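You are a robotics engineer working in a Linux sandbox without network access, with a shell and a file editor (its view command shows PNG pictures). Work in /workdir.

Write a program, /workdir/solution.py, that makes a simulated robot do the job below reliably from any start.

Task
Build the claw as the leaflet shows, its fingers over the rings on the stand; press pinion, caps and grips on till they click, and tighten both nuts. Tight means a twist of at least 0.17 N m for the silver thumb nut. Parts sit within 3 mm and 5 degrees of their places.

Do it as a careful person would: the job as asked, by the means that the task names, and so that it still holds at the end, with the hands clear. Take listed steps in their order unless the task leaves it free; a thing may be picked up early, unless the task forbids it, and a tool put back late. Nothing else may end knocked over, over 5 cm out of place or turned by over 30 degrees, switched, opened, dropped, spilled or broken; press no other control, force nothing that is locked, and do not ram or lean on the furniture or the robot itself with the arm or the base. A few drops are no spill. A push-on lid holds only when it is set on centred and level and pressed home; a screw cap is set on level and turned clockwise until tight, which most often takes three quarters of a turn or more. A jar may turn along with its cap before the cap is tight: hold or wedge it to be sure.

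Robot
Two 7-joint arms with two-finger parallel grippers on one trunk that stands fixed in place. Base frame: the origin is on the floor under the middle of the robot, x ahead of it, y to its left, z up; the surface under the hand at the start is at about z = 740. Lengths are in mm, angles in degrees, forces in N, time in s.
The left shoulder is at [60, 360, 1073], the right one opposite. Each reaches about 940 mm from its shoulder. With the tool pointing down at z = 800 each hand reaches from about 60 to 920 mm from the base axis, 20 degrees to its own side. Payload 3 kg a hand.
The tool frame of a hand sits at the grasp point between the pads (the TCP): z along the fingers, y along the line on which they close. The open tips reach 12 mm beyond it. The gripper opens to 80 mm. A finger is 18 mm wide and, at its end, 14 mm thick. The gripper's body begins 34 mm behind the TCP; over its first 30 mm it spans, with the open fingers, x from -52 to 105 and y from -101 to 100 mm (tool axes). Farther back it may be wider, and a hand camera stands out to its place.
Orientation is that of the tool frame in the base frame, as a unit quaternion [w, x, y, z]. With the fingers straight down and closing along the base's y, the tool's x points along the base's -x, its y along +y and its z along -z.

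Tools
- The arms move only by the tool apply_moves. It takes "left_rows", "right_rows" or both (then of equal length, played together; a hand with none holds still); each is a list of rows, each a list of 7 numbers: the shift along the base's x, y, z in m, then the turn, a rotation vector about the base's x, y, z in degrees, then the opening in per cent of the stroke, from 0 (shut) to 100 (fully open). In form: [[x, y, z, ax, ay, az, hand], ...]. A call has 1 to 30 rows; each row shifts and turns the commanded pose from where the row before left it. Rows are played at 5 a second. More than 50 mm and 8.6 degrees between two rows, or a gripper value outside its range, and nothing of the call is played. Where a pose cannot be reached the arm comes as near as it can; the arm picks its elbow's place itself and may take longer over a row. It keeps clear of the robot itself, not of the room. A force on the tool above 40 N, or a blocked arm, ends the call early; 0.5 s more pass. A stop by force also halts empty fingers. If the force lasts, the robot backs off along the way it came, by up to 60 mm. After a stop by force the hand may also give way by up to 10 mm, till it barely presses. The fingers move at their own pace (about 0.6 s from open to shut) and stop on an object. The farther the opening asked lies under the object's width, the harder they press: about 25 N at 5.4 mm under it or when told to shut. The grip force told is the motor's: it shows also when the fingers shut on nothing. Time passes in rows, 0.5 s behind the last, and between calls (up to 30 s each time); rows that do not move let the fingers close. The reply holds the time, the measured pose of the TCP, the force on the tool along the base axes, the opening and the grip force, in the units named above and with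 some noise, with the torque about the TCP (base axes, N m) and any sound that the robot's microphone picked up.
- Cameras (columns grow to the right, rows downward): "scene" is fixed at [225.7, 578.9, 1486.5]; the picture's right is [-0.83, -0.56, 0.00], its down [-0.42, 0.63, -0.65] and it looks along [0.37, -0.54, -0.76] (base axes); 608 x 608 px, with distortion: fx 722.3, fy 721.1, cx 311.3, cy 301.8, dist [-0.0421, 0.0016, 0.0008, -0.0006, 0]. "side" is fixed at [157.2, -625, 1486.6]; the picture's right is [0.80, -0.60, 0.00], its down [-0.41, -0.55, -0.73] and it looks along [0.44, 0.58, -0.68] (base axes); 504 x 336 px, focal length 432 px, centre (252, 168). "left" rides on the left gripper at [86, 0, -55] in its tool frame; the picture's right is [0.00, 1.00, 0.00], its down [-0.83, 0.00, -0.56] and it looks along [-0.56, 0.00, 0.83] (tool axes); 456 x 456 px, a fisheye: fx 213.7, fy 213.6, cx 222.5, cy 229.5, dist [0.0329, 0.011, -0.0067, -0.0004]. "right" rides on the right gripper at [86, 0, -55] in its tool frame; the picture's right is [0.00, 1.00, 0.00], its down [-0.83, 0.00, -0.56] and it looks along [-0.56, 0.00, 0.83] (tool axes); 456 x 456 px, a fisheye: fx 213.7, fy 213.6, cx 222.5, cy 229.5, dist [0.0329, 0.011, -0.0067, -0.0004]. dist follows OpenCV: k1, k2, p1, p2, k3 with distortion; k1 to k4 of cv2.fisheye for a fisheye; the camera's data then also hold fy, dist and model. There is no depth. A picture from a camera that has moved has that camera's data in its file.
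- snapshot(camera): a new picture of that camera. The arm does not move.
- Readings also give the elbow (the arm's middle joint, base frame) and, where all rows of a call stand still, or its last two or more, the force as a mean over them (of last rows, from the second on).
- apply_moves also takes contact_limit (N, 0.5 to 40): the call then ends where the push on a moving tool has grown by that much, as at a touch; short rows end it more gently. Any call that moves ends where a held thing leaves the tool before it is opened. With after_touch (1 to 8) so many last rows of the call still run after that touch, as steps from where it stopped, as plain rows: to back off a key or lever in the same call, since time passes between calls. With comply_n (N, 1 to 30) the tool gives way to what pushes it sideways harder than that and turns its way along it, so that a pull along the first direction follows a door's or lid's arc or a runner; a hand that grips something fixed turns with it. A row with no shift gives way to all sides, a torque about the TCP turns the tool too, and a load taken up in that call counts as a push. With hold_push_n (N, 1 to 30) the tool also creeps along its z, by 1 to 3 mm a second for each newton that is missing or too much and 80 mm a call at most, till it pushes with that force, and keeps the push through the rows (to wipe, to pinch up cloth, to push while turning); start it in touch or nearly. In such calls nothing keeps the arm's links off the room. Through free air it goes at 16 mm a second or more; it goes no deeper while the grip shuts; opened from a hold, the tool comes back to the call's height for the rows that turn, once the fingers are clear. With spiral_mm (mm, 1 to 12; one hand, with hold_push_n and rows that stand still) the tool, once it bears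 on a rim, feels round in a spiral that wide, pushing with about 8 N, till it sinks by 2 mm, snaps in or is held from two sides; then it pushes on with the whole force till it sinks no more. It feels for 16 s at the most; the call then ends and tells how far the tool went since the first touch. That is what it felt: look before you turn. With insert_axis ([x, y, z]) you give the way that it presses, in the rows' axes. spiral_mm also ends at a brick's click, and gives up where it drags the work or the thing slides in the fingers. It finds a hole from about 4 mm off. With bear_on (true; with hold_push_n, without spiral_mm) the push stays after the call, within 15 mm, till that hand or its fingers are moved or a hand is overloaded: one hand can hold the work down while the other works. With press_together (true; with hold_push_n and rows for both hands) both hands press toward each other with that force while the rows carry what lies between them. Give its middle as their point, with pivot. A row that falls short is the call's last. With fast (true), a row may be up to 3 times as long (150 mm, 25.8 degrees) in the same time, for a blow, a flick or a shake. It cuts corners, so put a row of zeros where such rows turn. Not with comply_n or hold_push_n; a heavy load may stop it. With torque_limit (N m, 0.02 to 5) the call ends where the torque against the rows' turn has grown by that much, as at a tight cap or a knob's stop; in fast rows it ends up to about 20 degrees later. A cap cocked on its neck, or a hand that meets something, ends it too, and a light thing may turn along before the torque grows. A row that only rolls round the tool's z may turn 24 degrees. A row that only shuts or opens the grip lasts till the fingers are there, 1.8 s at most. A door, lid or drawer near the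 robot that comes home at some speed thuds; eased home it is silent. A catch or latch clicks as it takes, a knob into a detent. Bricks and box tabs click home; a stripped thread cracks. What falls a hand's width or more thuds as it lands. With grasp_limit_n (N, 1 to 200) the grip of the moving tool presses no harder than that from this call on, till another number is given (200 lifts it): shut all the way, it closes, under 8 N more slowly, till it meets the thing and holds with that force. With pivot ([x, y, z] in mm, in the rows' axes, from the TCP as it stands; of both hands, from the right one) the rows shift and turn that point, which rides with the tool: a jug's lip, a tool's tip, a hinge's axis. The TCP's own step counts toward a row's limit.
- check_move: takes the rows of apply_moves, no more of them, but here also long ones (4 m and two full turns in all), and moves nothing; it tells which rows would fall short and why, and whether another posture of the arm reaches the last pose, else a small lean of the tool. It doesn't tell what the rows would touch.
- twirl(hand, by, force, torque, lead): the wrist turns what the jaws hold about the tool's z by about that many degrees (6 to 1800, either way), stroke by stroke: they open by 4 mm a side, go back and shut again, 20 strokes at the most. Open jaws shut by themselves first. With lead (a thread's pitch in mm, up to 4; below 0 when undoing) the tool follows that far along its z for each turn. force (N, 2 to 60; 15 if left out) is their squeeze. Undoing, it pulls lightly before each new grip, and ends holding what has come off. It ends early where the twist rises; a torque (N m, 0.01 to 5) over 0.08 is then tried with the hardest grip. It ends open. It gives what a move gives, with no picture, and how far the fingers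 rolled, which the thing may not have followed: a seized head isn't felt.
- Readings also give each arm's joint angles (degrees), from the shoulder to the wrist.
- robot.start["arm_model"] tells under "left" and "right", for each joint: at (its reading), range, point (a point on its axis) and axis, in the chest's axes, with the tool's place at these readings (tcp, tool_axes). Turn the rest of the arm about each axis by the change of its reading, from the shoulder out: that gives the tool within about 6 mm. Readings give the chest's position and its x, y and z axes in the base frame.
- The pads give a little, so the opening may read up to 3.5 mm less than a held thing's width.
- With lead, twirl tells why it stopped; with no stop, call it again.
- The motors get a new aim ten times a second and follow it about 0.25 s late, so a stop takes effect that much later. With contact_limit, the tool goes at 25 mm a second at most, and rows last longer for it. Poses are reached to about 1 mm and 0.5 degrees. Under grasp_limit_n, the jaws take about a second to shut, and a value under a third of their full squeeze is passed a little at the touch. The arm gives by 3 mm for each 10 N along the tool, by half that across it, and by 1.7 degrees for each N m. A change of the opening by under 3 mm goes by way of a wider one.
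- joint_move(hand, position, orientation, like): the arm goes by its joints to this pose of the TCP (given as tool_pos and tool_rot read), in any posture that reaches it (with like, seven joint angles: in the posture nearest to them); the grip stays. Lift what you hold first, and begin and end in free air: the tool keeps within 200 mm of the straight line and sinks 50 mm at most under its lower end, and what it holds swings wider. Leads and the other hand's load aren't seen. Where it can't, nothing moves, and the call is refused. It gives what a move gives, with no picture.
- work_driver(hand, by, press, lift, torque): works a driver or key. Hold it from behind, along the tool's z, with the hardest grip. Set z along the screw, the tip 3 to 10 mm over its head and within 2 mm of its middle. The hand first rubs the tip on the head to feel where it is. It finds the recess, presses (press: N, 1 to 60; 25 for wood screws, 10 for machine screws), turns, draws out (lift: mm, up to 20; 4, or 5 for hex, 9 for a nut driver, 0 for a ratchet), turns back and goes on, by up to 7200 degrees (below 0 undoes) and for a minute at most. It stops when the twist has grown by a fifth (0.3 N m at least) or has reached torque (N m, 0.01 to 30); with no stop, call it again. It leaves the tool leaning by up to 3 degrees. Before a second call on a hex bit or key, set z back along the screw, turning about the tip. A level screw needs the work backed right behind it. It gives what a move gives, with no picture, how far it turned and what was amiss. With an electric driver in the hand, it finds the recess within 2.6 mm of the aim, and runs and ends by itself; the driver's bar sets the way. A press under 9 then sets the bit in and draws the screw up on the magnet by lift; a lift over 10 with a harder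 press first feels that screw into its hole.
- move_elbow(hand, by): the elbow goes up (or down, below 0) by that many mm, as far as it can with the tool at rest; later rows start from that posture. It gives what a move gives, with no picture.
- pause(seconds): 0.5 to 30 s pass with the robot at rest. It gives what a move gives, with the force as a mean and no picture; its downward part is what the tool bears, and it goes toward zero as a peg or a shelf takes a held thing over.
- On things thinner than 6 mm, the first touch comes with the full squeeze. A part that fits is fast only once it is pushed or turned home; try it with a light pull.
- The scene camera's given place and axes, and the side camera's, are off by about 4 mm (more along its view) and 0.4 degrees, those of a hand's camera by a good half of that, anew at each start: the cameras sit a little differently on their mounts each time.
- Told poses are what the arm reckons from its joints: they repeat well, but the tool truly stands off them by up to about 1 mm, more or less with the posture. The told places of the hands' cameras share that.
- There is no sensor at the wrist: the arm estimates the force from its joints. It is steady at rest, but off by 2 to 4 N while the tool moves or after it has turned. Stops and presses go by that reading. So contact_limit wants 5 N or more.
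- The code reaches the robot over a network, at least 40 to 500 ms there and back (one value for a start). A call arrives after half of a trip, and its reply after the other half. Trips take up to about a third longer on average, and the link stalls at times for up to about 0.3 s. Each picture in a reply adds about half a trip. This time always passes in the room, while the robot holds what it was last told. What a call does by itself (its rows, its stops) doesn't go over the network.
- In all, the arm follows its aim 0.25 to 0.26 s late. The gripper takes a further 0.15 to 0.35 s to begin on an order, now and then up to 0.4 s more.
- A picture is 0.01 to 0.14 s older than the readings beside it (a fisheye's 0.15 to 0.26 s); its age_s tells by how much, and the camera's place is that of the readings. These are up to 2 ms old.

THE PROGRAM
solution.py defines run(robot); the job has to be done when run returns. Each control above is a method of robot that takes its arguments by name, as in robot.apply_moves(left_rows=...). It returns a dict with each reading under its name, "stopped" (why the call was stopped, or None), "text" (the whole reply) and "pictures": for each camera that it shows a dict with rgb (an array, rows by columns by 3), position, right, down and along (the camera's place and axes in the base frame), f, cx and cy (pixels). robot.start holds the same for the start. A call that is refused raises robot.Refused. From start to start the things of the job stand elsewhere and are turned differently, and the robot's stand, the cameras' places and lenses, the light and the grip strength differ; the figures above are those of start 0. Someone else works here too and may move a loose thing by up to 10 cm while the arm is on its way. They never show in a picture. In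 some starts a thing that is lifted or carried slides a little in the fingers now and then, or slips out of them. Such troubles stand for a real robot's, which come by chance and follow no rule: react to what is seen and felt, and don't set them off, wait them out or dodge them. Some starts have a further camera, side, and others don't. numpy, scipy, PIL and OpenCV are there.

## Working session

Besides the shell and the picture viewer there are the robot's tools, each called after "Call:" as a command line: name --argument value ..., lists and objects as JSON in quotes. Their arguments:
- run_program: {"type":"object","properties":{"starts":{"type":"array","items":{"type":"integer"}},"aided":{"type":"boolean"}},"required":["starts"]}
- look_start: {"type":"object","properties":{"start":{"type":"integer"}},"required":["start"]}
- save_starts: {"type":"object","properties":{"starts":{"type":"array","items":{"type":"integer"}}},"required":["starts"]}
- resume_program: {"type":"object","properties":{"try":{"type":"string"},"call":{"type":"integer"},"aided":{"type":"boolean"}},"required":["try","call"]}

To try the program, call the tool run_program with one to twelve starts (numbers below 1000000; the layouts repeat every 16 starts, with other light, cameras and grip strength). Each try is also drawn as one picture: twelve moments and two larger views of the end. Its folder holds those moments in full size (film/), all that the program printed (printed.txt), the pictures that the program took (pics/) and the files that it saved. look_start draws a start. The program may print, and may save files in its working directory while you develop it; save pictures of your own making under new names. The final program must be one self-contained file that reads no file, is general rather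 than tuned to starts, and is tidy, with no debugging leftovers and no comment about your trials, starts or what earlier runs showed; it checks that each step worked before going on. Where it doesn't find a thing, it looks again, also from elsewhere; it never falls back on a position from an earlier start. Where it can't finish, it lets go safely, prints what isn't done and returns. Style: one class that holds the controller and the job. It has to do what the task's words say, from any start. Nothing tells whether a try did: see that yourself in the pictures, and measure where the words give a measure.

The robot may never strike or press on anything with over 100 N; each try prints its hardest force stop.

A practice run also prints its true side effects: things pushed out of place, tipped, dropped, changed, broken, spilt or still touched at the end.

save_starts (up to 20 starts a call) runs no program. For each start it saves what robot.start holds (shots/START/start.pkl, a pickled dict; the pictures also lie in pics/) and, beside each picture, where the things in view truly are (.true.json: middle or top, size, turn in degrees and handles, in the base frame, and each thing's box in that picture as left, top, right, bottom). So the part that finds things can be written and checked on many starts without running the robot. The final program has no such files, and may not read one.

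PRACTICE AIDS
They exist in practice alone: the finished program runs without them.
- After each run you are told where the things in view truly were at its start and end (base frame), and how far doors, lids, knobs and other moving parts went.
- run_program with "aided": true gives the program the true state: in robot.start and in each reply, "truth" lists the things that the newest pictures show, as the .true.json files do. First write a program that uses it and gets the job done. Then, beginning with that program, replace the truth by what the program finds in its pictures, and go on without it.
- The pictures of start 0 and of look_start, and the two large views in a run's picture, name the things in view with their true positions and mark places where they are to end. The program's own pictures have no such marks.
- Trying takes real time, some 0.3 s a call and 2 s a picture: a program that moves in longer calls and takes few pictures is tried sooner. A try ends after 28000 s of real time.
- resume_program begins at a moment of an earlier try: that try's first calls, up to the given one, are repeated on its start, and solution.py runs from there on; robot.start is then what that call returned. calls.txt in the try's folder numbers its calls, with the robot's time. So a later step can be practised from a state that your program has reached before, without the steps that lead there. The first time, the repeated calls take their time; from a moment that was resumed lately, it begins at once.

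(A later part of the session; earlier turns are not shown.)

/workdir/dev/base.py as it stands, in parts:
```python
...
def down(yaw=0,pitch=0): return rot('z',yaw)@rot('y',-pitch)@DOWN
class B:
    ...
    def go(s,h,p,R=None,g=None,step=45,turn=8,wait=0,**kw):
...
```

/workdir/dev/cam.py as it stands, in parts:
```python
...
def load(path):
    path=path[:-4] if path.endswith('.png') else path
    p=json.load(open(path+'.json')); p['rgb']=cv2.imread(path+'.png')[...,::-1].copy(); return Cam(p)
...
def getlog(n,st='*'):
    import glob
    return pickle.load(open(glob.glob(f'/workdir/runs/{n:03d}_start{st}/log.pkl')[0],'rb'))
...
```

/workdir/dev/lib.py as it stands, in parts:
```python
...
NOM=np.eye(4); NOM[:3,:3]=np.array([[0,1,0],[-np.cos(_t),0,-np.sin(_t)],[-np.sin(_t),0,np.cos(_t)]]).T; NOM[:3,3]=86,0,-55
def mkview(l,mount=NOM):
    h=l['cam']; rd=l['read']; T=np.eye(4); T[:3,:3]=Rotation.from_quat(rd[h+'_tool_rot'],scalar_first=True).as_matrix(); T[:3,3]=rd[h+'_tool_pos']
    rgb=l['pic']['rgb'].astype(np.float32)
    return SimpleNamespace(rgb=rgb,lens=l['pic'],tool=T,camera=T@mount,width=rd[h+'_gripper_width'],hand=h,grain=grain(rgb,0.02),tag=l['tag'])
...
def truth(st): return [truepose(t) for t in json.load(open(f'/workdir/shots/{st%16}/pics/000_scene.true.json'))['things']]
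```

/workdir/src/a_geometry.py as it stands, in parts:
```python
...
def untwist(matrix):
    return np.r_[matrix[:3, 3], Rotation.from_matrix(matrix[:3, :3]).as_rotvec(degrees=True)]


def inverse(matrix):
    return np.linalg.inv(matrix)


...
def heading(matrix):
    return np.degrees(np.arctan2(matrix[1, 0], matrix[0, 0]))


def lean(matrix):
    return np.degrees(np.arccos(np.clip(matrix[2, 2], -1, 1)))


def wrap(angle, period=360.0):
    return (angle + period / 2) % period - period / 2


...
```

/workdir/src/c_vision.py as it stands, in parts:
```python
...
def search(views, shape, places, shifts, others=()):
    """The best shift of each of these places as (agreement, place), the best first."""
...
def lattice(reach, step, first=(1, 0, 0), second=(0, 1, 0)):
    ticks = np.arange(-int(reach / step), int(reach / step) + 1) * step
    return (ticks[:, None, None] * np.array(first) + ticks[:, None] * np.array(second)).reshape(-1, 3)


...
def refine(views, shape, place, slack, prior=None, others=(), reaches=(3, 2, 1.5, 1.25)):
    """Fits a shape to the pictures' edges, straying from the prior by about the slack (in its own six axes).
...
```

```bash
cd /workdir && cat solution.py | tail -25; cat dev/cam.py; ls runs/006_start0 runs/006_start0/pics; cat runs/006_start0/calls.txt | head; cat shots/0/pics/000_scene.true.json | head -c 1500; ls v | head -80
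```

```text
        return [[*map(float,d/n/1000),*map(float,w/n),float(s.g[h])]]*n
    def go(s,h,p,R=None,g=None,step=45,turn=8,wait=0,**kw):
        rows=s.rows(h,p,R,g,step,turn); rows=rows+[[0,0,0,0,0,0,float(s.g[h])]]*wait
        for i in range(0,len(rows),30):
            r=s.r.apply_moves(**{h+'_rows':rows[i:i+30]},**kw); s.last.update(r)
            if r['stopped']: print('STOP',r['stopped']); s.cmd[h]=s.pose(h); break
        pp,RR=s.pose(h)
        if s.verbose: print(h,'t',r['time'],'at',pp,'err',pp-s.cmd[h][0],Ro.from_matrix(RR@s.cmd[h][1].T).as_rotvec(degrees=True),'F',r[h+'_wrist_force'],'w',r[h+'_gripper_width'],r[h+'_gripper_force'],'q',r[h+'_joint angles'])
        if np.linalg.norm(pp-s.cmd[h][0])>4: s.cmd[h]=(pp,s.cmd[h][1]); print('SHORT')
        return r
    def snap(s,c,tag=''):
        r=s.r.snapshot(camera=c); s.last.update(r)
        s.log.append(dict(tag=tag,cam=c,pic=r['pictures'][c],read={k:v for k,v in s.last.items() if k not in('pictures','arm_model')}))
        return r
    def save(s):
        pickle.dump(s.log,open('log.pkl','wb'))
def both(b,pl,pr):
    L=b.rows('left',pl,down()); R=b.rows('right',pr,down()); n=max(len(L),len(R))
    def st(r): return [[v*len(r)/n for v in r[0][:6]]+[r[0][6]]]*n+[[0]*6+[r[0][6]]]
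    b.last.update(b.r.apply_moves(left_rows=st(L),right_rows=st(R)))
def run(robot):
    b=B(robot); b.verbose=False
    for x,y in ((505,1),(645,1),(780,1),(780,-1),(645,-1),(505,-1)):
        both(b,[x,240+y*120,935],[x,-240+y*120,935]); b.snap('left','survey'); b.snap('right','survey')
    b.save()
import numpy as np, cv2, json, pickle
np.set_printoptions(suppress=True,linewidth=200,precision=2)
class Cam:
    def __init__(s,p):
        s.p=p; s.rgb=p.get('rgb'); s.pos=np.array(p['position'],float)
        R=np.array([p['right'],p['down'],p['along']],float).T
        u,_,vt=np.linalg.svd(R); s.R=u@vt
        s.fx=p['f']; s.fy=p.get('fy',p['f']); s.cx=p['cx']; s.cy=p['cy']
        s.model=p.get('model'); s.d=np.array(p.get('dist',[0]*5),float)
    def proj(s,P):
        Q=(np.asarray(P,float)-s.pos)@s.R
        x,y,z=Q[...,0],Q[...,1],Q[...,2]
        if s.model=='fisheye':
            r=np.hypot(x,y)+1e-12; t=np.arctan2(r,z); t2=t*t; k=s.d
            td=t*(1+t2*(k[0]+t2*(k[1]+t2*(k[2]+t2*k[3]))))
            a,b=x/r*td,y/r*td
        else:
            x=x/z;y=y/z;r2=x*x+y*y;k=s.d
            g=1+r2*(k[0]+r2*(k[1]+r2*k[4]))
            a=x*g+2*k[2]*x*y+k[3]*(r2+2*x*x); b=y*g+k[2]*(r2+2*y*y)+2*k[3]*x*y
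        return np.stack([a*s.fx+s.cx,b*s.fy+s.cy],-1)
    def ray(s,uv):
        uv=np.asarray(uv,float); a=(uv[...,0]-s.cx)/s.fx; b=(uv[...,1]-s.cy)/s.fy
        if s.model=='fisheye':
            td=np.hypot(a,b)+1e-12; t=td.copy(); k=s.d
            for _ in range(10):
                t2=t*t; t=td/(1+t2*(k[0]+t2*(k[1]+t2*(k[2]+t2*k[3]))))
            v=np.stack([a/td*np.sin(t),b/td*np.sin(t),np.cos(t)],-1)
        else:
            x,y=a.copy(),b.copy();k=s.d
            for _ in range(10):
                r2=x*x+y*y; g=1+r2*(k[0]+r2*(k[1]+r2*k[4]))
                x=(a-2*k[2]*x*y-k[3]*(r2+2*x*x))/g; y=(b-k[2]*(r2+2*y*y)-2*k[3]*x*y)/g
            v=np.stack([x,y,np.ones_like(x)],-1); v/=np.linalg.norm(v,axis=-1,keepdims=True)
        return v@s.R.T
    def onz(s,uv,z):
        d=s.ray(uv); return s.pos+d*((z-s.pos[2])/d[...,2])[...,None]
def tri(obs):
    A=np.zeros((3,3));b=np.zeros(3)
    for c,uv in obs:
        d=c.ray(uv); M=np.eye(3)-np.outer(d,d); A+=M; b+=M@c.pos
    return np.linalg.solve(A,b)
def load(path):
    path=path[:-4] if path.endswith('.png') else path
    p=json.load(open(path+'.json')); p['rgb']=cv2.imread(path+'.png')[...,::-1].copy(); return Cam(p)
def warp(c,O,ex,ey,w,h,res,interp=cv2.INTER_CUBIC):
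    u=(np.arange(int(w/res))+0.5)*res-w/2; v=(np.arange(int(h/res))+0.5)*res-h/2
    P=np.array(O,float)+u[None,:,None]*np.array(ex,float)+v[:,None,None]*np.array(ey,float)
    m=c.proj(P).astype(np.float32)
    return cv2.remap(np.ascontiguousarray(c.rgb),m[...,0],m[...,1],interp)
def top(c,O,w,h,res): return warp(c,O,(0,-1,0),(-1,0,0),w,h,res)
def toward(c,P,w,h,res):
    d=np.array(P,float)-c.pos; d/=np.linalg.norm(d); ex=np.cross(d,[0,0,1.]); ex/=np.linalg.norm(ex); ey=np.cross(d,ex)
    return warp(c,P,ex,ey,w,h,res)
def grid(ims,n):
    H=max(i.shape[0] for i in ims);W=max(i.shape[1] for i in ims)
    ims=[np.pad(i,((0,H-i.shape[0]+2),(0,W-i.shape[1]+2),(0,0))) for i in ims]
    while len(ims)%n: ims.append(ims[0]*0)
    return np.vstack([np.hstack(ims[i:i+n]) for i in range(0,len(ims),n)])
def out(im,name='a'): cv2.imwrite(f'/workdir/v/{name}.png',np.ascontiguousarray(im[...,::-1]))
def getlog(n,st='*'):
    import glob
    return pickle.load(open(glob.glob(f'/workdir/runs/{n:03d}_start{st}/log.pkl')[0],'rb'))
def ruled(im,w,h,res,step=10,cx=0,cy=0):
    im=im.copy(); H,W=im.shape[:2]; ov=im.copy()
    for y in range(-300,301,step):
        u=int(round((-(y-cy)+w/2)/res-0.5))
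        if 0<=u<W: cv2.line(ov,(u,0),(u,H),(255,255,0),1); cv2.putText(im,str(y),(u+1,10),0,0.35,(255,0,0)); cv2.putText(ov,str(y),(u+1,10),0,0.35,(255,0,0))
        v=int(round((-(y-cx)+h/2)/res-0.5))
        if 0<=v<H: cv2.line(ov,(0,v),(W,v),(255,255,0),1); cv2.putText(im,str(y),(0,v-1),0,0.35,(255,0,0)); cv2.putText(ov,str(y),(0,v-1),0,0.35,(255,0,0))
    return (im*0.78+ov*0.22).astype(np.uint8)
runs/006_start0:
calls.txt
film
film.png
log.pkl
pics
printed.txt
solution.py

runs/006_start0/pics:
000_left.json
000_left.png
000_right.json
000_right.png
000_scene.json
000_scene.png
000_side.json
000_side.png
002_left.json
002_left.png
003_right.json
003_right.png
005_left.json
005_left.png
007_right.json
007_right.png
009_left.json
009_left.png
010_right.json
010_right.png
013_left.json
013_left.png
014_right.json
014_right.png
016_left.json
016_left.png
017_right.json
017_right.png
020_left.json
020_left.png
021_right.json
021_right.png
1 1.9 s apply_moves
2 2.2 s snapshot
3 2.7 s snapshot
4 4.7 s apply_moves
5 5.0 s snapshot
6 5.5 s snapshot
7 7.4 s apply_moves
8 7.8 s snapshot
9 8.3 s snapshot
10 10.8 s apply_moves
{"time_s": 0.0, "things": [{"name": "claw body", "centre": [698.0, -59.0, 775.0], "size": [152.0, 242.0, 69.0], "yaw": -91.0, "tilt": 0, "foot_top_z": [740.0, 809.0], "box": [195, 162, 387, 297]}, {"name": "blue servo", "centre": [656.0, -244.0, 762.0], "size": [20.0, 65.0, 36.0], "yaw": -143.0, "tilt": 0, "foot_top_z": [744.0, 780.0], "box": [370, 151, 387, 181]}, {"name": "geared arm", "centre": [513.0, 133.0, 752.0], "size": [40.0, 76.0, 24.0], "yaw": -103.0, "tilt": 0, "foot_top_z": [740.0, 764.0], "box": [301, 349, 350, 399]}, {"name": "straight link", "centre": [845.0, 188.0, 752.0], "size": [13.0, 63.0, 24.0], "yaw": -171.0, "tilt": 0, "foot_top_z":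 [740.0, 764.0], "box": [84, 274, 117, 310]}, {"name": "left claw finger", "centre": [703.0, 211.0, 755.0], "size": [41.0, 113.0, 23.0], "yaw": -169.0, "tilt": 0, "foot_top_z": [744.0, 767.0], "box": [131, 313, 200, 379]}, {"name": "short brass spacer", "centre": [464.0, -282.0, 745.0], "size": [12.0, 12.0, 10.0], "yaw": -92.0, "tilt": 0, "foot_top_z": [740.0, 750.0], "box": [493, 202, 502, 211]}, {"name": "geared arm", "centre": [612.0, 162.0, 756.0], "size": [40.0, 76.0, 24.0], "yaw": -90.0, "tilt": 0, "foot_top_z": [744.0, 768.0], "box": [221, 332, 273, 374]}, {"name": "straight link", "centre": [477.0, 28.0, 752.0], "size": [13.0, 63.0, 24.0], "yaw": -78.0, "tilt": 0, "foot_top_z": [740.0, 764.0], "box": [367, 318, 414, 345]}, {"name": "right claw finger", "centre": [575.0, 326.0, 751.0], "size": [41.0, 113.0, 23.0], "yaa.png
all.png
b.png
scene0.png
scene1.png
scene2.png
scene3.png
side0.png
side1.png
side2.png
side3.png
```

View /workdir/start0/pics/000_scene.png

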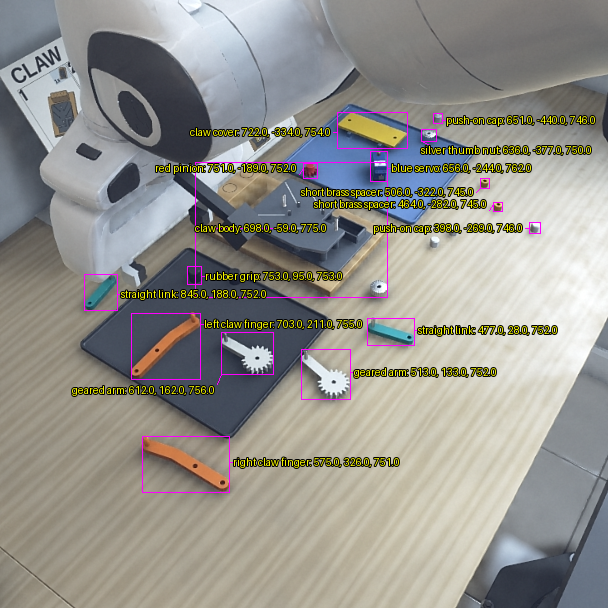

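```bash
cd /workdir/dev && cat > q.py <<'E'
from lib import *
L=getlog(6,0)
l=L[3]; print({k:v for k,v in l['pic'].items() if k!='rgb'}); print({k:v for k,v in l['read'].items() if k not in('truth','text')})
for l in L[:6]:
    p=l['pic']; C=np.eye(4); C[:3,:3]=np.array([p['right'],p['down'],p['along']]).T; C[:3,3]=p['position']
    v=mkview(l); print(untwist(inverse(v.tool)@C@inverse(NOM)))
for st in range(16):
    T=truth(st); print(st,' '.join(f"{k[:2] if ' ' not in k else k[0]+'F'}({P[0,3]:.0f},{P[1,3]:.0f})" for k,P in T))
E
python q.py
```

```text
{'position': array([ 559.9, -121. ,  989.2]), 'right': array([0., 1., 0.]), 'down': array([ 0.83, -0.  ,  0.56]), 'along': array([ 0.56,  0.  , -0.83]), 'f': 213.7, 'cx': 222.5, 'cy': 229.5, 'fy': 213.6, 'dist': array([ 0.03,  0.01, -0.01, -0.  ]), 'model': 'fisheye', 'age_s': 0.181}
{'stopped': None, 'time': 4.7, 'left_tool_pos': [645.6, 359.6, 934.3], 'left_tool_rot': [-0.001, 0.0, 1.0, 0.0], 'left_wrist_force': [0.9, -1.2, 0.1], 'left_torque': [0.16, 0.19, 0.05], 'left_gripper_width': 79.9, 'left_gripper_force': 0.0, 'left_joint angles': [0.9, 16.2, -0.9, 118.6, 0.3, 45.3, -0.2], 'left_elbow': [227.0, 359.1, 1353.0], 'right_tool_pos': [645.2, -120.4, 934.6], 'right_tool_rot': [-0.001, 0.001, 1.0, 0.0], 'right_wrist_force': [-0.2, -1.2, -1.6], 'right_torque': [0.13, 0.25, 0.08], 'right_gripper_width': 79.9, 'right_gripper_force': 0.1, 'right_joint angles': [14.2, 23.5, 8.8, 107.7, -4.5, 49.3, 25.2], 'right_elbow': [252.0, -299.1, 1330.0], 'chest position': [0.1, -0.1, 1072.9], 'chest axes': [[1.0, 0.0, 0.0], [0.0, 1.0, 0.0], [0.0, 0.0, 1.0]], "left joints allow a turn about the tool's z of": [240.0, -150.0], "right joints allow a turn about the tool's z of": [100.0, -260.0], 'taken': ''}
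[-0.    0.41  0.3  -0.    0.    0.1 ]
[-1.58 -0.8   0.63 -0.03  0.02  0.08]
[-0.18  0.2   0.13 -0.01 -0.09  0.01]
[-0.68 -0.64  0.43 -0.05 -0.09 -0.06]
[-0.36  0.42  0.16 -0.02  0.04  0.12]
[-1.01 -1.05  0.49 -0.06 -0.01  0.07]
0 st(653,-58) se(659,-248) ar(495,137) li(841,213) lF(707,262) sp(464,-282) ar(594,162) li(453,23) rF(524,320) sp(506,-322) co(722,-334) pi(751,-189) ca(651,-440) ca(398,-269) gr(753,95) nu(636,-377)
1 st(643,-6) se(728,-371) ar(484,215) li(494,334) lF(699,296) sp(634,-348) ar(660,204) li(526,91) rF(787,231) sp(567,-164) co(722,-284) pi(509,-85) ca(527,-33) ca(486,-227) gr(629,-260) nu(769,-223)
2 st(628,40) se(896,-219) ar(594,328) li(472,209) lF(691,282) sp(602,-315) ar(509,123) li(711,461) rF(775,204) sp(748,-312) co(722,-234) pi(600,-108) ca(709,-84) ca(486,-144) gr(544,-321) nu(629,-266)
3 st(632,-50) se(586,-301) ar(577,180) li(431,263) lF(682,215) sp(463,-349) ar(446,145) li(604,298) rF(686,84) sp(794,-261) co(722,-334) pi(535,-183) ca(808,-156) ca(516,-293) gr(503,-360) nu(535,-251)
4 st(628,-67) se(590,-469) ar(626,356) li(532,204) lF(682,215) sp(790,-256) ar(434,227) li(778,261) rF(701,125) sp(750,-398) co(722,-334) pi(681,-417) ca(509,-290) gr(516,-46) nu(628,-204) ca(456,-91)
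5 st(628,40) se(472,-47) ar(637,304) li(502,88) lF(790,418) sp(615,-209) ar(669,412) li(482,397) rF(788,171) sp(520,-199) co(722,-234) pi(863,-240) ca(482,-311) ca(748,-170) gr(671,-316) nu(584,-299)
6 st(655,34) se(774,-137) ar(596,441) li(699,298) lF(810,410) sp(789,137) ar(594,262) li(538,242) rF(682,210) sp(571,-316) co(722,-234) pi(509,66) ca(461,-315) ca(498,18) gr(589,-173) nu(584,-88)
7 st(622,21) se(738,-174) ar(639,449) li(469,13) lF(676,322) sp(536,-107) ar(628,269) li(437,255) rF(679,216) sp(514,142) co(722,-234) pi(585,-145) ca(735,131) ca(782,-308) gr(519,-244) nu(787,-123)
8 st(689,58) se(677,-100) ar(536,412) li(493,-27) lF(765,325) sp(626,-208) ar(537,261) li(664,171) rF(732,196) sp(568,83) co(772,-234) pi(719,-106) ca(791,-177) ca(782,-64) gr(804,-281) nu(531,-188)
9 st(678,-10) se(654,-150) ar(534,102) li(569,336) lF(850,146) sp(741,-367) ar(680,177) li(530,28) rF(781,369) sp(870,-80) co(772,-284) pi(653,-367) ca(550,-90) ca(584,-380) gr(475,-206) nu(503,-103)
10 st(749,34) se(939,-274) ar(669,403) li(582,64) lF(892,225) sp(679,-333) ar(694,262) li(725,322) rF(537,187) sp(540,-214) co(822,-234) pi(888,168) ca(794,135) ca(775,-139) gr(788,188) nu(747,-322)
11 st(688,0) se(659,-169) ar(548,201) li(552,45) lF(766,280) sp(545,-22) ar(658,189) li(597,327) rF(744,432) sp(840,-100) co(772,-284) pi(518,-130) ca(684,-423) ca(677,-114) gr(602,-368) nu(612,-320)
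12 st(677,-4) se(475,-74) ar(656,216) li(776,256) lF(711,330) sp(773,129) ar(531,172) li(647,164) rF(732,160) sp(830,-232) co(772,-284) pi(667,-370) ca(622,-253) ca(655,-300) gr(841,-156) nu(499,-210)
13 st(693,24) se(549,-70) ar(644,328) li(533,256) lF(860,416) sp(532,-154) ar(498,88) li(572,460) rF(702,277) sp(600,-343) co(772,-234) pi(502,-268) ca(656,229) ca(877,-168) gr(634,-118) nu(816,-312)
14 st(628,90) se(455,4) ar(498,315) li(758,500) lF(598,215) sp(823,67) ar(532,390) li(754,192) rF(682,260) sp(588,-50) co(722,-184) pi(624,-319) ca(527,211) ca(478,112) gr(712,-112) nu(583,-153)
15 st(634,53) se(386,-170) ar(800,395) li(431,251) lF(682,314) sp(645,-300) ar(485,57) li(691,181) rF(682,210) sp(614,-370) co(722,-234) pi(714,-114) ca(612,-321) ca(474,-55) gr(715,-169) nu(586,-210)
```

```bash
cd /workdir/dev && cat > q.py <<'E'
from lib import *
np.set_printoptions(precision=6)
L=getlog(6,0)
l=L[3]; print({k:v for k,v in l['pic'].items() if k!='rgb'})
for st in (0,1,2):
  S=pickle.load(open(f'../shots/{st}/start.pkl','rb'))
  for h in('left','right'):
    p=S['pictures'][h]; C=np.eye(4); C[:3,:3]=np.array([p['right'],p['down'],p['along']]).T; C[:3,3]=p['position']
    v=mkview(dict(cam=h,read=S,pic=p,tag='')); print(untwist(inverse(v.tool)@C@inverse(NOM)))
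  print(S['chest position'],S['chest axes'],S.keys())
print(S['arm_model']['left'])
E
python q.py
```

```text
{'position': array([ 559.9, -121. ,  989.2]), 'right': array([0.001 , 1.    , 0.0009]), 'down': array([ 0.8268, -0.0014,  0.5625]), 'along': array([ 0.5625,  0.0002, -0.8268]), 'f': 213.7, 'cx': 222.5, 'cy': 229.5, 'fy': 213.6, 'dist': array([ 0.0329,  0.011 , -0.0067, -0.0004]), 'model': 'fisheye', 'age_s': 0.181}
[-0.585645  0.226988  0.318573 -0.012847  0.013248  0.104025]
[-1.090562 -0.556185  0.705173 -0.045492  0.0053    0.067531]
[0.0, -0.1, 1072.9] [[1.0, 0.0004, 0.0], [-0.0004, 1.0, 0.0], [0.0, 0.0, 1.0]] dict_keys(['stopped', 'text', 'time', 'left_tool_pos', 'left_tool_rot', 'left_wrist_force', 'left_torque', 'left_gripper_width', 'left_gripper_force', 'left_joint angles', 'left_elbow', 'right_tool_pos', 'right_tool_rot', 'right_wrist_force', 'right_torque', 'right_gripper_width', 'right_gripper_force', 'right_joint angles', 'right_elbow', 'chest position', 'chest axes', 'pictures', 'arm_model'])
[-0.774783  0.16903   0.145372  0.02191   0.029201 -0.07678 ]
[ 0.73261  -0.839101  0.758772 -0.006378  0.037134  0.015006]
[0.0, 0.0, 1073.1] [[1.0, 0.0004, 0.0], [-0.0004, 1.0, 0.0], [0.0, 0.0, 1.0]] dict_keys(['stopped', 'text', 'time', 'left_tool_pos', 'left_tool_rot', 'left_wrist_force', 'left_torque', 'left_gripper_width', 'left_gripper_force', 'left_joint angles', 'left_elbow', 'right_tool_pos', 'right_tool_rot', 'right_wrist_force', 'right_torque', 'right_gripper_width', 'right_gripper_force', 'right_joint angles', 'right_elbow', 'chest position', 'chest axes', 'pictures', 'arm_model'])
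[-0.894576  0.195157 -0.08544  -0.022341  0.008524 -0.050521]
[ 0.704549 -0.7       0.770033  0.       -0.002782  0.      ]
[0.0, 0.1, 1073.0] [[1.0, 0.0, 0.0], [0.0, 1.0, 0.0], [0.0, 0.0, 1.0]] dict_keys(['stopped', 'text', 'time', 'left_tool_pos', 'left_tool_rot', 'left_wrist_force', 'left_torque', 'left_gripper_width', 'left_gripper_force', 'left_joint angles', 'left_elbow', 'right_tool_pos', 'right_tool_rot', 'right_wrist_force', 'right_torque', 'right_gripper_width', 'right_gripper_force', 'right_joint angles', 'right_elbow', 'chest position', 'chest axes', 'pictures', 'arm_model'])
{'at': [4.29, -9.18, 3.58, 131.36, 0.65, 57.77, 7.52], 'range': [[-164.0, 164.0], [-99.0, 99.0], [-164.0, 164.0], [6.0, 174.0], [-164.0, 164.0], [-33.0, 179.0], [-209.0, 119.0]], 'point': [[60.0, 360.0, 0.0], [60.0, 360.0, 0.0], [9.7, 363.8, 312.0], [90.4, 352.6, 325.1], [456.1, 303.7, 190.3], [456.1, 303.7, 190.3], [543.4, 292.2, 83.3]], 'axis': [[0.0, 0.0, -1.0], [0.0749, 0.9972, 0.0], [0.1591, -0.0119, -0.9872], [0.1361, 0.9906, 0.01], [-0.8391, 0.1099, 0.5328], [0.1301, 0.9915, 0.0003], [-0.0006, -0.0003, 1.0]], 'slides': [False, False, False, False, False, False, False], 'tcp': [543.4, 292.3, -16.7], 'tool_axes': [[-1.0, -0.0008, -0.0006], [-0.0008, 1.0, 0.0003], [0.0006, 0.0003, -1.0]]}
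```

```bash
cd /workdir/dev && cat > q.py <<'E'
from lib import *
L=getlog(4,5)
for h in('left','right'):
  for l in [l for l in L if l['cam']==h][::2]:
    p=l['pic']; C=np.eye(4); C[:3,:3]=np.array([p['right'],p['down'],p['along']]).T; C[:3,3]=p['position']
    v=mkview(l); print(h,l['tag'][:6],v.tool[:3,3].round(),round(wrap(heading(v.tool)+180)),round(180-lean(v.tool)),untwist(inverse(v.tool)@C@inverse(NOM)))
E
python q.py
```

```text
left stand [703.  40. 900.] 0 0 [-0.71  0.33 -0.02  0.05 -0.13 -0.05]
left stand [742.  40. 830.] 0 0 [-1.    0.33 -0.41  0.05 -0.12 -0.05]
left stand [684.  10. 840.] -45 0 [-0.51  0.44  0.25  0.06  0.01 -0.01]
left stand [643.  10. 840.] -135 0 [ 0.18  0.31  0.19  0.03  0.04 -0.07]
left stand [672.  80. 836.] 90 0 [-0.97 -0.78  0.41  0.08  0.01  0.03]
left stand [602.  40. 830.] 0 25 [-0.93  0.41  0.21 -0.04  0.01  0.06]
left straig [568. 420. 791.] 0 0 [-0.96  0.23  0.01  0.01 -0.06  0.02]
left straig [492. 409. 791.] -90 0 [ 0.12  0.2  -0.09  0.    0.05  0.01]
left geared [714. 288. 791.] 0 0 [-0.61  0.6   0.44  0.03  0.   -0.03]
left geared [639. 278. 790.] -90 0 [-0.08  0.43 -0.04 -0.03  0.03  0.06]
left right  [811. 175. 826.] 0 0 [-0.86  0.47  0.25  0.1   0.06 -0.05]
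left right  [736. 165. 826.] -90 0 [ 0.04  0.39  0.05 -0.04  0.04 -0.  ]
left left c [868. 370. 856.] 0 0 [-0.74  0.61  0.03  0.03 -0.02  0.03]
left left c [809. 360. 790.] -90 0 [ 0.4   0.37  0.35 -0.03 -0.02 -0.05]
left jaw [450. 301. 900.] 0 0 [-0.83  0.33  0.39 -0.03 -0.02 -0.06]
left jaw [450. 301. 900.] 0 0 [-0.83  0.33  0.39 -0.03 -0.02 -0.07]
left jaw [450. 301. 900.] 0 0 [-0.83  0.33  0.39 -0.03 -0.02 -0.07]
right stand [703.  40. 900.] 0 0 [-0.2  -1.43  0.7   0.02  0.   -0.01]
right stand [743.  39. 831.] 0 0 [-0.31 -1.47  0.47  0.03 -0.02  0.01]
right stand [683.  70. 841.] 45 0 [ 0.33 -0.95  0.68 -0.01  0.02  0.07]
right stand [642.  70. 841.] 135 0 [0.65 1.23 0.91 0.1  0.13 0.16]
right stand [672.  -0. 836.] -90 0 [-1.69  0.24  0.61 -0.12  0.01 -0.  ]
right stand [601.  39. 831.] 0 25 [-0.29 -1.36  0.91  0.03  0.05 -0.05]
right blue s [549. -53. 826.] 0 0 [-0.14 -1.2   0.68  0.03 -0.03 -0.04]
right blue s [474. -62. 795.] -90 0 [-1.89 -0.14  0.57  0.01 -0.01  0.04]
right push-o [ 556. -310.  792.] 0 0 [-0.23 -1.88  0.53  0.05 -0.04  0.04]
right push-o [ 481. -320.  791.] -90 0 [-1.68 -0.25  0.43 -0.04  0.02 -0.02]
right short  [ 595. -197.  791.] 0 0 [-0.23 -1.33  0.7   0.02 -0.02 -0.01]
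right short  [ 520. -207.  791.] -90 0 [-1.78  0.07  0.83 -0.11  0.02 -0.01]
right silver [ 658. -296.  791.] 0 0 [-0.14 -1.69  0.66  0.06 -0.05  0.1 ]
right silver [ 583. -306.  792.] -90 0 [-1.65  0.02  0.95 -0.06  0.01 -0.04]
right rubber [ 745. -316.  789.] 0 0 [-0.3  -1.19  0.65  0.09 -0.01  0.04]
right rubber [ 671. -326.  790.] -90 0 [-1.7   0.02  0.75 -0.16 -0.02 -0.07]
right claw c [ 796. -232.  790.] 0 0 [-0.39 -1.38  0.65 -0.01  0.01  0.04]
right claw c [ 721. -243.  790.] -90 0 [-1.48  0.02  0.78 -0.1  -0.   -0.03]
right red pi [ 858. -236.  860.] 3 0 [-0.15 -1.23  0.85  0.04  0.01  0.02]
right red pi [ 860. -248.  814.] -61 1 [-1.49 -0.68  0.71 -0.05  0.04 -0.07]
right jaw [ 450. -300.  900.] -72 1 [-1.44 -0.37  0.47  0.03 -0.02 -0.05]
right jaw [ 450. -300.  900.] -72 1 [-1.43 -0.38  0.47  0.04 -0.02 -0.05]
right jaw [ 450. -300.  900.] -72 1 [-1.43 -0.38  0.47  0.04 -0.02 -0.05]
```

```bash
cd /workdir/dev && cat > q.py <<'E'
from lib import *
MM=pickle.load(open('mm.pkl','rb'))
def told(p):
    C=np.eye(4); C[:3,:3]=Rotation.from_matrix(np.array([p['right'],p['down'],p['along']]).T).as_matrix(); C[:3,3]=p['position']; return C
for st in (5,12):
    L=getlog(4,st); S0=truth(st)[0][1]; print(untwist(S0))
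    for h in ('left','right'):
      for mode in (0,1):
        V=[mkview(l) for l in L if l['cam']==h and l['tag']=='stand']; R=[]
        for v in V:
            if mode: v.tool=told(v.lens)@inverse(NOM)
            v.camera=v.tool@MM[st,h]
            P=search([v],SHAPES['stand'],[S0],lattice(4,0.5))[0][1]
            P,q=refine([v],SHAPES['stand'],P,np.array([3,3,3,1,1,3.])); R.append(np.r_[untwist(P),q])
        print(st,h,mode,np.mean(R,0),np.std(R,0))
E
python q.py
```

```text
[628.  40. 787.   0.   0.   0.]
5 left 0 [628.25  39.52 786.9   -0.08  -0.06   0.09   0.72] [0.44 0.26 0.18 0.09 0.12 0.05 0.05]
5 left 1 [628.98  39.78 786.79  -0.08  -0.11   0.09   0.72] [0.55 0.5  0.27 0.07 0.12 0.05 0.05]
5 right 0 [628.22  41.03 787.38   0.03  -0.04   0.04   0.73] [0.38 0.22 0.16 0.05 0.1  0.05 0.05]
5 right 1 [628.35  39.67 786.67   0.01  -0.07   0.     0.73] [0.55 0.35 0.25 0.05 0.1  0.05 0.05]
[677.03  -4.43 787.     0.     0.    -2.  ]
12 left 0 [677.65  -3.71 786.48  -0.05  -0.03  -2.39   0.75] [0.46 0.47 0.3  0.12 0.09 0.12 0.05]
12 left 1 [678.1   -4.01 786.21  -0.09   0.01  -2.37   0.75] [0.6  0.6  0.28 0.12 0.12 0.1  0.05]
12 right 0 [677.72  -4.54 786.64  -0.05  -0.02  -2.27   0.67] [0.45 0.34 0.26 0.13 0.14 0.07 0.05]
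12 right 1 [676.8   -4.7  785.85  -0.09   0.04  -2.28   0.67] [0.55 0.41 0.32 0.12 0.12 0.09 0.05]
```

```bash
cd /workdir/dev && cat > q.py <<'E'
from lib import *
def told(p):
    C=np.eye(4); C[:3,:3]=Rotation.from_matrix(np.array([p['right'],p['down'],p['along']]).T).as_matrix(); C[:3,3]=p['position']; return C
for st in (5,12):
    L=getlog(4,st)
    for h in ('left','right'):
        A=[];b=[];rr=[]
        for l in L:
            if l['cam']!=h: continue
            rd=l['read']; T=np.eye(4); T[:3,:3]=Rotation.from_quat(rd[h+'_tool_rot'],scalar_first=True).as_matrix(); T[:3,3]=rd[h+'_tool_pos']
            M=inverse(T)@told(l['pic']); A.append(np.c_[np.eye(3),T[:3,:3].T]); b.append(M[:3,3]); rr.append(untwist(inverse(NOM)@M)[3:])
        A=np.vstack(A);b=np.concatenate(b); x=np.linalg.lstsq(A,b,rcond=None)[0]; print(st,h,x,(A@x-b).reshape(-1,3).std(0),np.mean(rr,0)*100)
E
python q.py
cat > /workdir/dev/e0.py <<'E'
def run(robot):
    b=B(robot); b.verbose=False
    h='right'
    def rd(r,tag): print(tag,r['time'],np.array(r[h+'_tool_pos'])-b.cmd[h][0],r[h+'_wrist_force'])
    rd(robot.start,'start')
    for tgt in ([600,-150,900],[700,-50,850],[700,-50,840],[701,-50,840],[701.3,-50,840],[701.3,-50.4,840],[760,-20,850],[760,-20,830],[500,-300,800]):
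        rd(b.go(h,tgt,down()),str(tgt))
        for i in range(3): rd(robot.pause(seconds=0.5),'   ')
E
cat base.py e0.py > ../solution.py
```

```text
5 left [ 85.6   -0.01 -54.74   0.37   0.37   0.12] [0.15 0.19 0.21] [-0.2  -0.31 -1.78]
5 right [ 85.66   0.01 -54.08  -0.08  -1.34   0.24] [0.14 0.17 0.14] [ 1.02 -1.07 -0.14]
12 left [ 85.62  -0.07 -54.16   0.26  -0.27   0.64] [0.22 0.2  0.17] [ 4.64 -0.44 -1.49]
12 right [ 85.62   0.01 -54.2   -1.1   -0.05   0.11] [0.15 0.18 0.21] [ 2.85 -1.94 -1.97]
```

Call:
run_program --starts '[1]' --aided true

```text
start 1: the program ran to its end; ended at 48 s after 36 calls; force stops 0; side effects: none; picture: runs/007_start1/film.png
truly, at the start (base frame, mm): claw body middle [688.0, -3.0, 775.0], turned -86.0 degrees; blue servo middle [729.0, -366.0, 758.0], turned 168.0 degrees; geared arm middle [494.0, 200.0, 752.0], turned -145.0 degrees; straight link middle [496.0, 359.0, 752.0], turned -4.0 degrees; left claw finger middle [750.0, 298.0, 755.0], turned -73.0 degrees; short brass spacer middle [634.0, -348.0, 745.0], turned -138.0 degrees; geared arm middle [644.0, 213.0, 756.0], turned 60.0 degrees; straight link middle [506.0, 105.0, 752.0], turned 55.0 degrees; right claw finger middle [764.0, 185.0, 755.0], turned 138.0 degrees; short brass spacer middle [567.0, -164.0, 749.0], turned 80.0 degrees; claw cover middle [722.0, -284.0, 754.0], turned -90.0 degrees; red pinion middle [509.0, -85.0, 748.0], turned -35.0 degrees; push-on cap middle [527.0, -33.0, 746.0], turned -59.0 degrees; push-on cap middle [486.0, -227.0, 746.0], turned -31.0 degrees; rubber grip middle [629.0, -260.0, 753.0], turned -102.0 degrees; silver thumb nut middle [769.0, -223.0, 750.0], turned 47.0 degrees
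truly, at the end (base frame, mm): claw body middle [688.0, -3.0, 775.0], turned -86.0 degrees; blue servo middle [729.0, -366.0, 758.0], turned 168.0 degrees; geared arm middle [494.0, 200.0, 752.0], turned -145.0 degrees; straight link middle [496.0, 359.0, 752.0], turned -4.0 degrees; left claw finger middle [750.0, 298.0, 755.0], turned -73.0 degrees; short brass spacer middle [634.0, -348.0, 745.0], turned -138.0 degrees; geared arm middle [644.0, 213.0, 756.0], turned 60.0 degrees; straight link middle [506.0, 105.0, 752.0], turned 55.0 degrees; right claw finger middle [764.0, 185.0, 755.0], turned 138.0 degrees; short brass spacer middle [567.0, -164.0, 749.0], turned 80.0 degrees; claw cover middle [722.0, -284.0, 754.0], turned -90.0 degrees; red pinion middle [509.0, -85.0, 748.0], turned -35.0 degrees; push-on cap middle [527.0, -33.0, 746.0], turned -59.0 degrees; push-on cap middle [486.0, -227.0, 746.0], turned -31.0 degrees; rubber grip middle [629.0, -260.0, 753.0], turned -102.0 degrees; silver thumb nut middle [769.0, -223.0, 750.0], turned 47.0 degrees
start 0.0 [0. 0. 0.] [0.0, 0.0, 0.0]
[600, -150, 900] 1.7 [0.  0.1 0.4] [-0.9, 0.9, 1.2]
    3.0 [-0.1 -0.3  0. ] [-1.0, 1.1, 0.9]
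    4.3 [-0.1 -0.3  0. ] [-0.8, 0.9, 0.7]
    5.7 [-0.1 -0.3  0. ] [-1.0, 0.9, 0.5]
[700, -50, 850] 7.3 [0.3 0.4 0.8] [-0.8, -0.3, 1.1]
    8.6 [-0.5 -0.2 -0.7] [-0.7, -0.3, 0.8]
    9.9 [-0.5 -0.2 -0.7] [-0.7, -0.1, 1.0]
    11.2 [-0.5 -0.2 -0.7] [-0.5, -0.1, 1.0]
[700, -50, 840] 12.2 [-0.2 -0.1  0.2] [-1.0, -1.0, 1.2]
    13.6 [-0.3 -0.1 -0.1] [-0.7, -0.9, 1.4]
    14.9 [-0.3 -0.1 -0.1] [-0.5, -0.7, 1.0]
    16.2 [-0.3 -0.1 -0.1] [-0.7, -0.8, 0.8]
[701, -50, 840] 17.2 [-0.3 -0.1 -0.1] [-1.4, -0.6, 0.4]
    18.5 [-0.3  0.   0.1] [-1.4, -0.9, 0.3]
    19.8 [-0.3  0.   0. ] [-1.5, -0.7, 0.6]
    21.1 [-0.3  0.   0. ] [-1.2, -0.3, 0.6]
[701.3, -50, 840] 22.2 [-0.6  0.   0. ] [-1.4, -0.7, 0.7]
    23.5 [-0.6  0.   0. ] [-1.3, -0.4, 0.5]
    24.8 [-0.6  0.   0. ] [-1.4, -0.5, 0.7]
    26.1 [-0.6  0.   0. ] [-1.2, -0.3, 0.6]
[701.3, -50.4, 840] 27.1 [-0.6  0.4  0. ] [-1.3, -0.6, 0.6]
    28.5 [-0.6  0.4  0. ] [-1.3, -0.4, 0.8]
    29.8 [-0.6  0.4  0. ] [-1.4, -0.4, 0.7]
    31.1 [-0.6  0.4  0. ] [-1.4, -0.4, 0.8]
[760, -20, 850] 32.4 [-0.4 -1.  -0.4] [-1.8, -0.7, 2.2]
    33.7 [-0.1  0.2 -0.7] [-1.1, -0.9, 2.3]
    35.0 [-0.1  0.1 -0.7] [-1.1, -1.0, 2.2]
    36.3 [-0.1  0.1 -0.7] [-0.8, -0.9, 2.2]
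[760, -20, 830] 37.3 [-0.1 -0.5  0.4] [0.3, -0.2, 0.6]
    38.6 [-0.3 -0.6 -0.1] [0.1, -0.3, 0.5]
    40.0 [-0.3 -0.6 -0.1] [0.1, -0.1, 0.4]
    41.3 [-0.3 -0.6 -0.1] [0.2, -0.3, 0.3]
[500, -300, 800] 43.9 [-0.8 -0.1 -0.2] [0.7, 1.2, 0.2]
    45.2 [-0.3  0.1 -0.1] [-0.1, 0.8, 0.7]
    46.6 [-0.3  0.1 -0.1] [0.0, 0.9, 0.6]
    47.9 [-0.3  0.1 -0.1] [-0.2, 0.8, 0.5]
```

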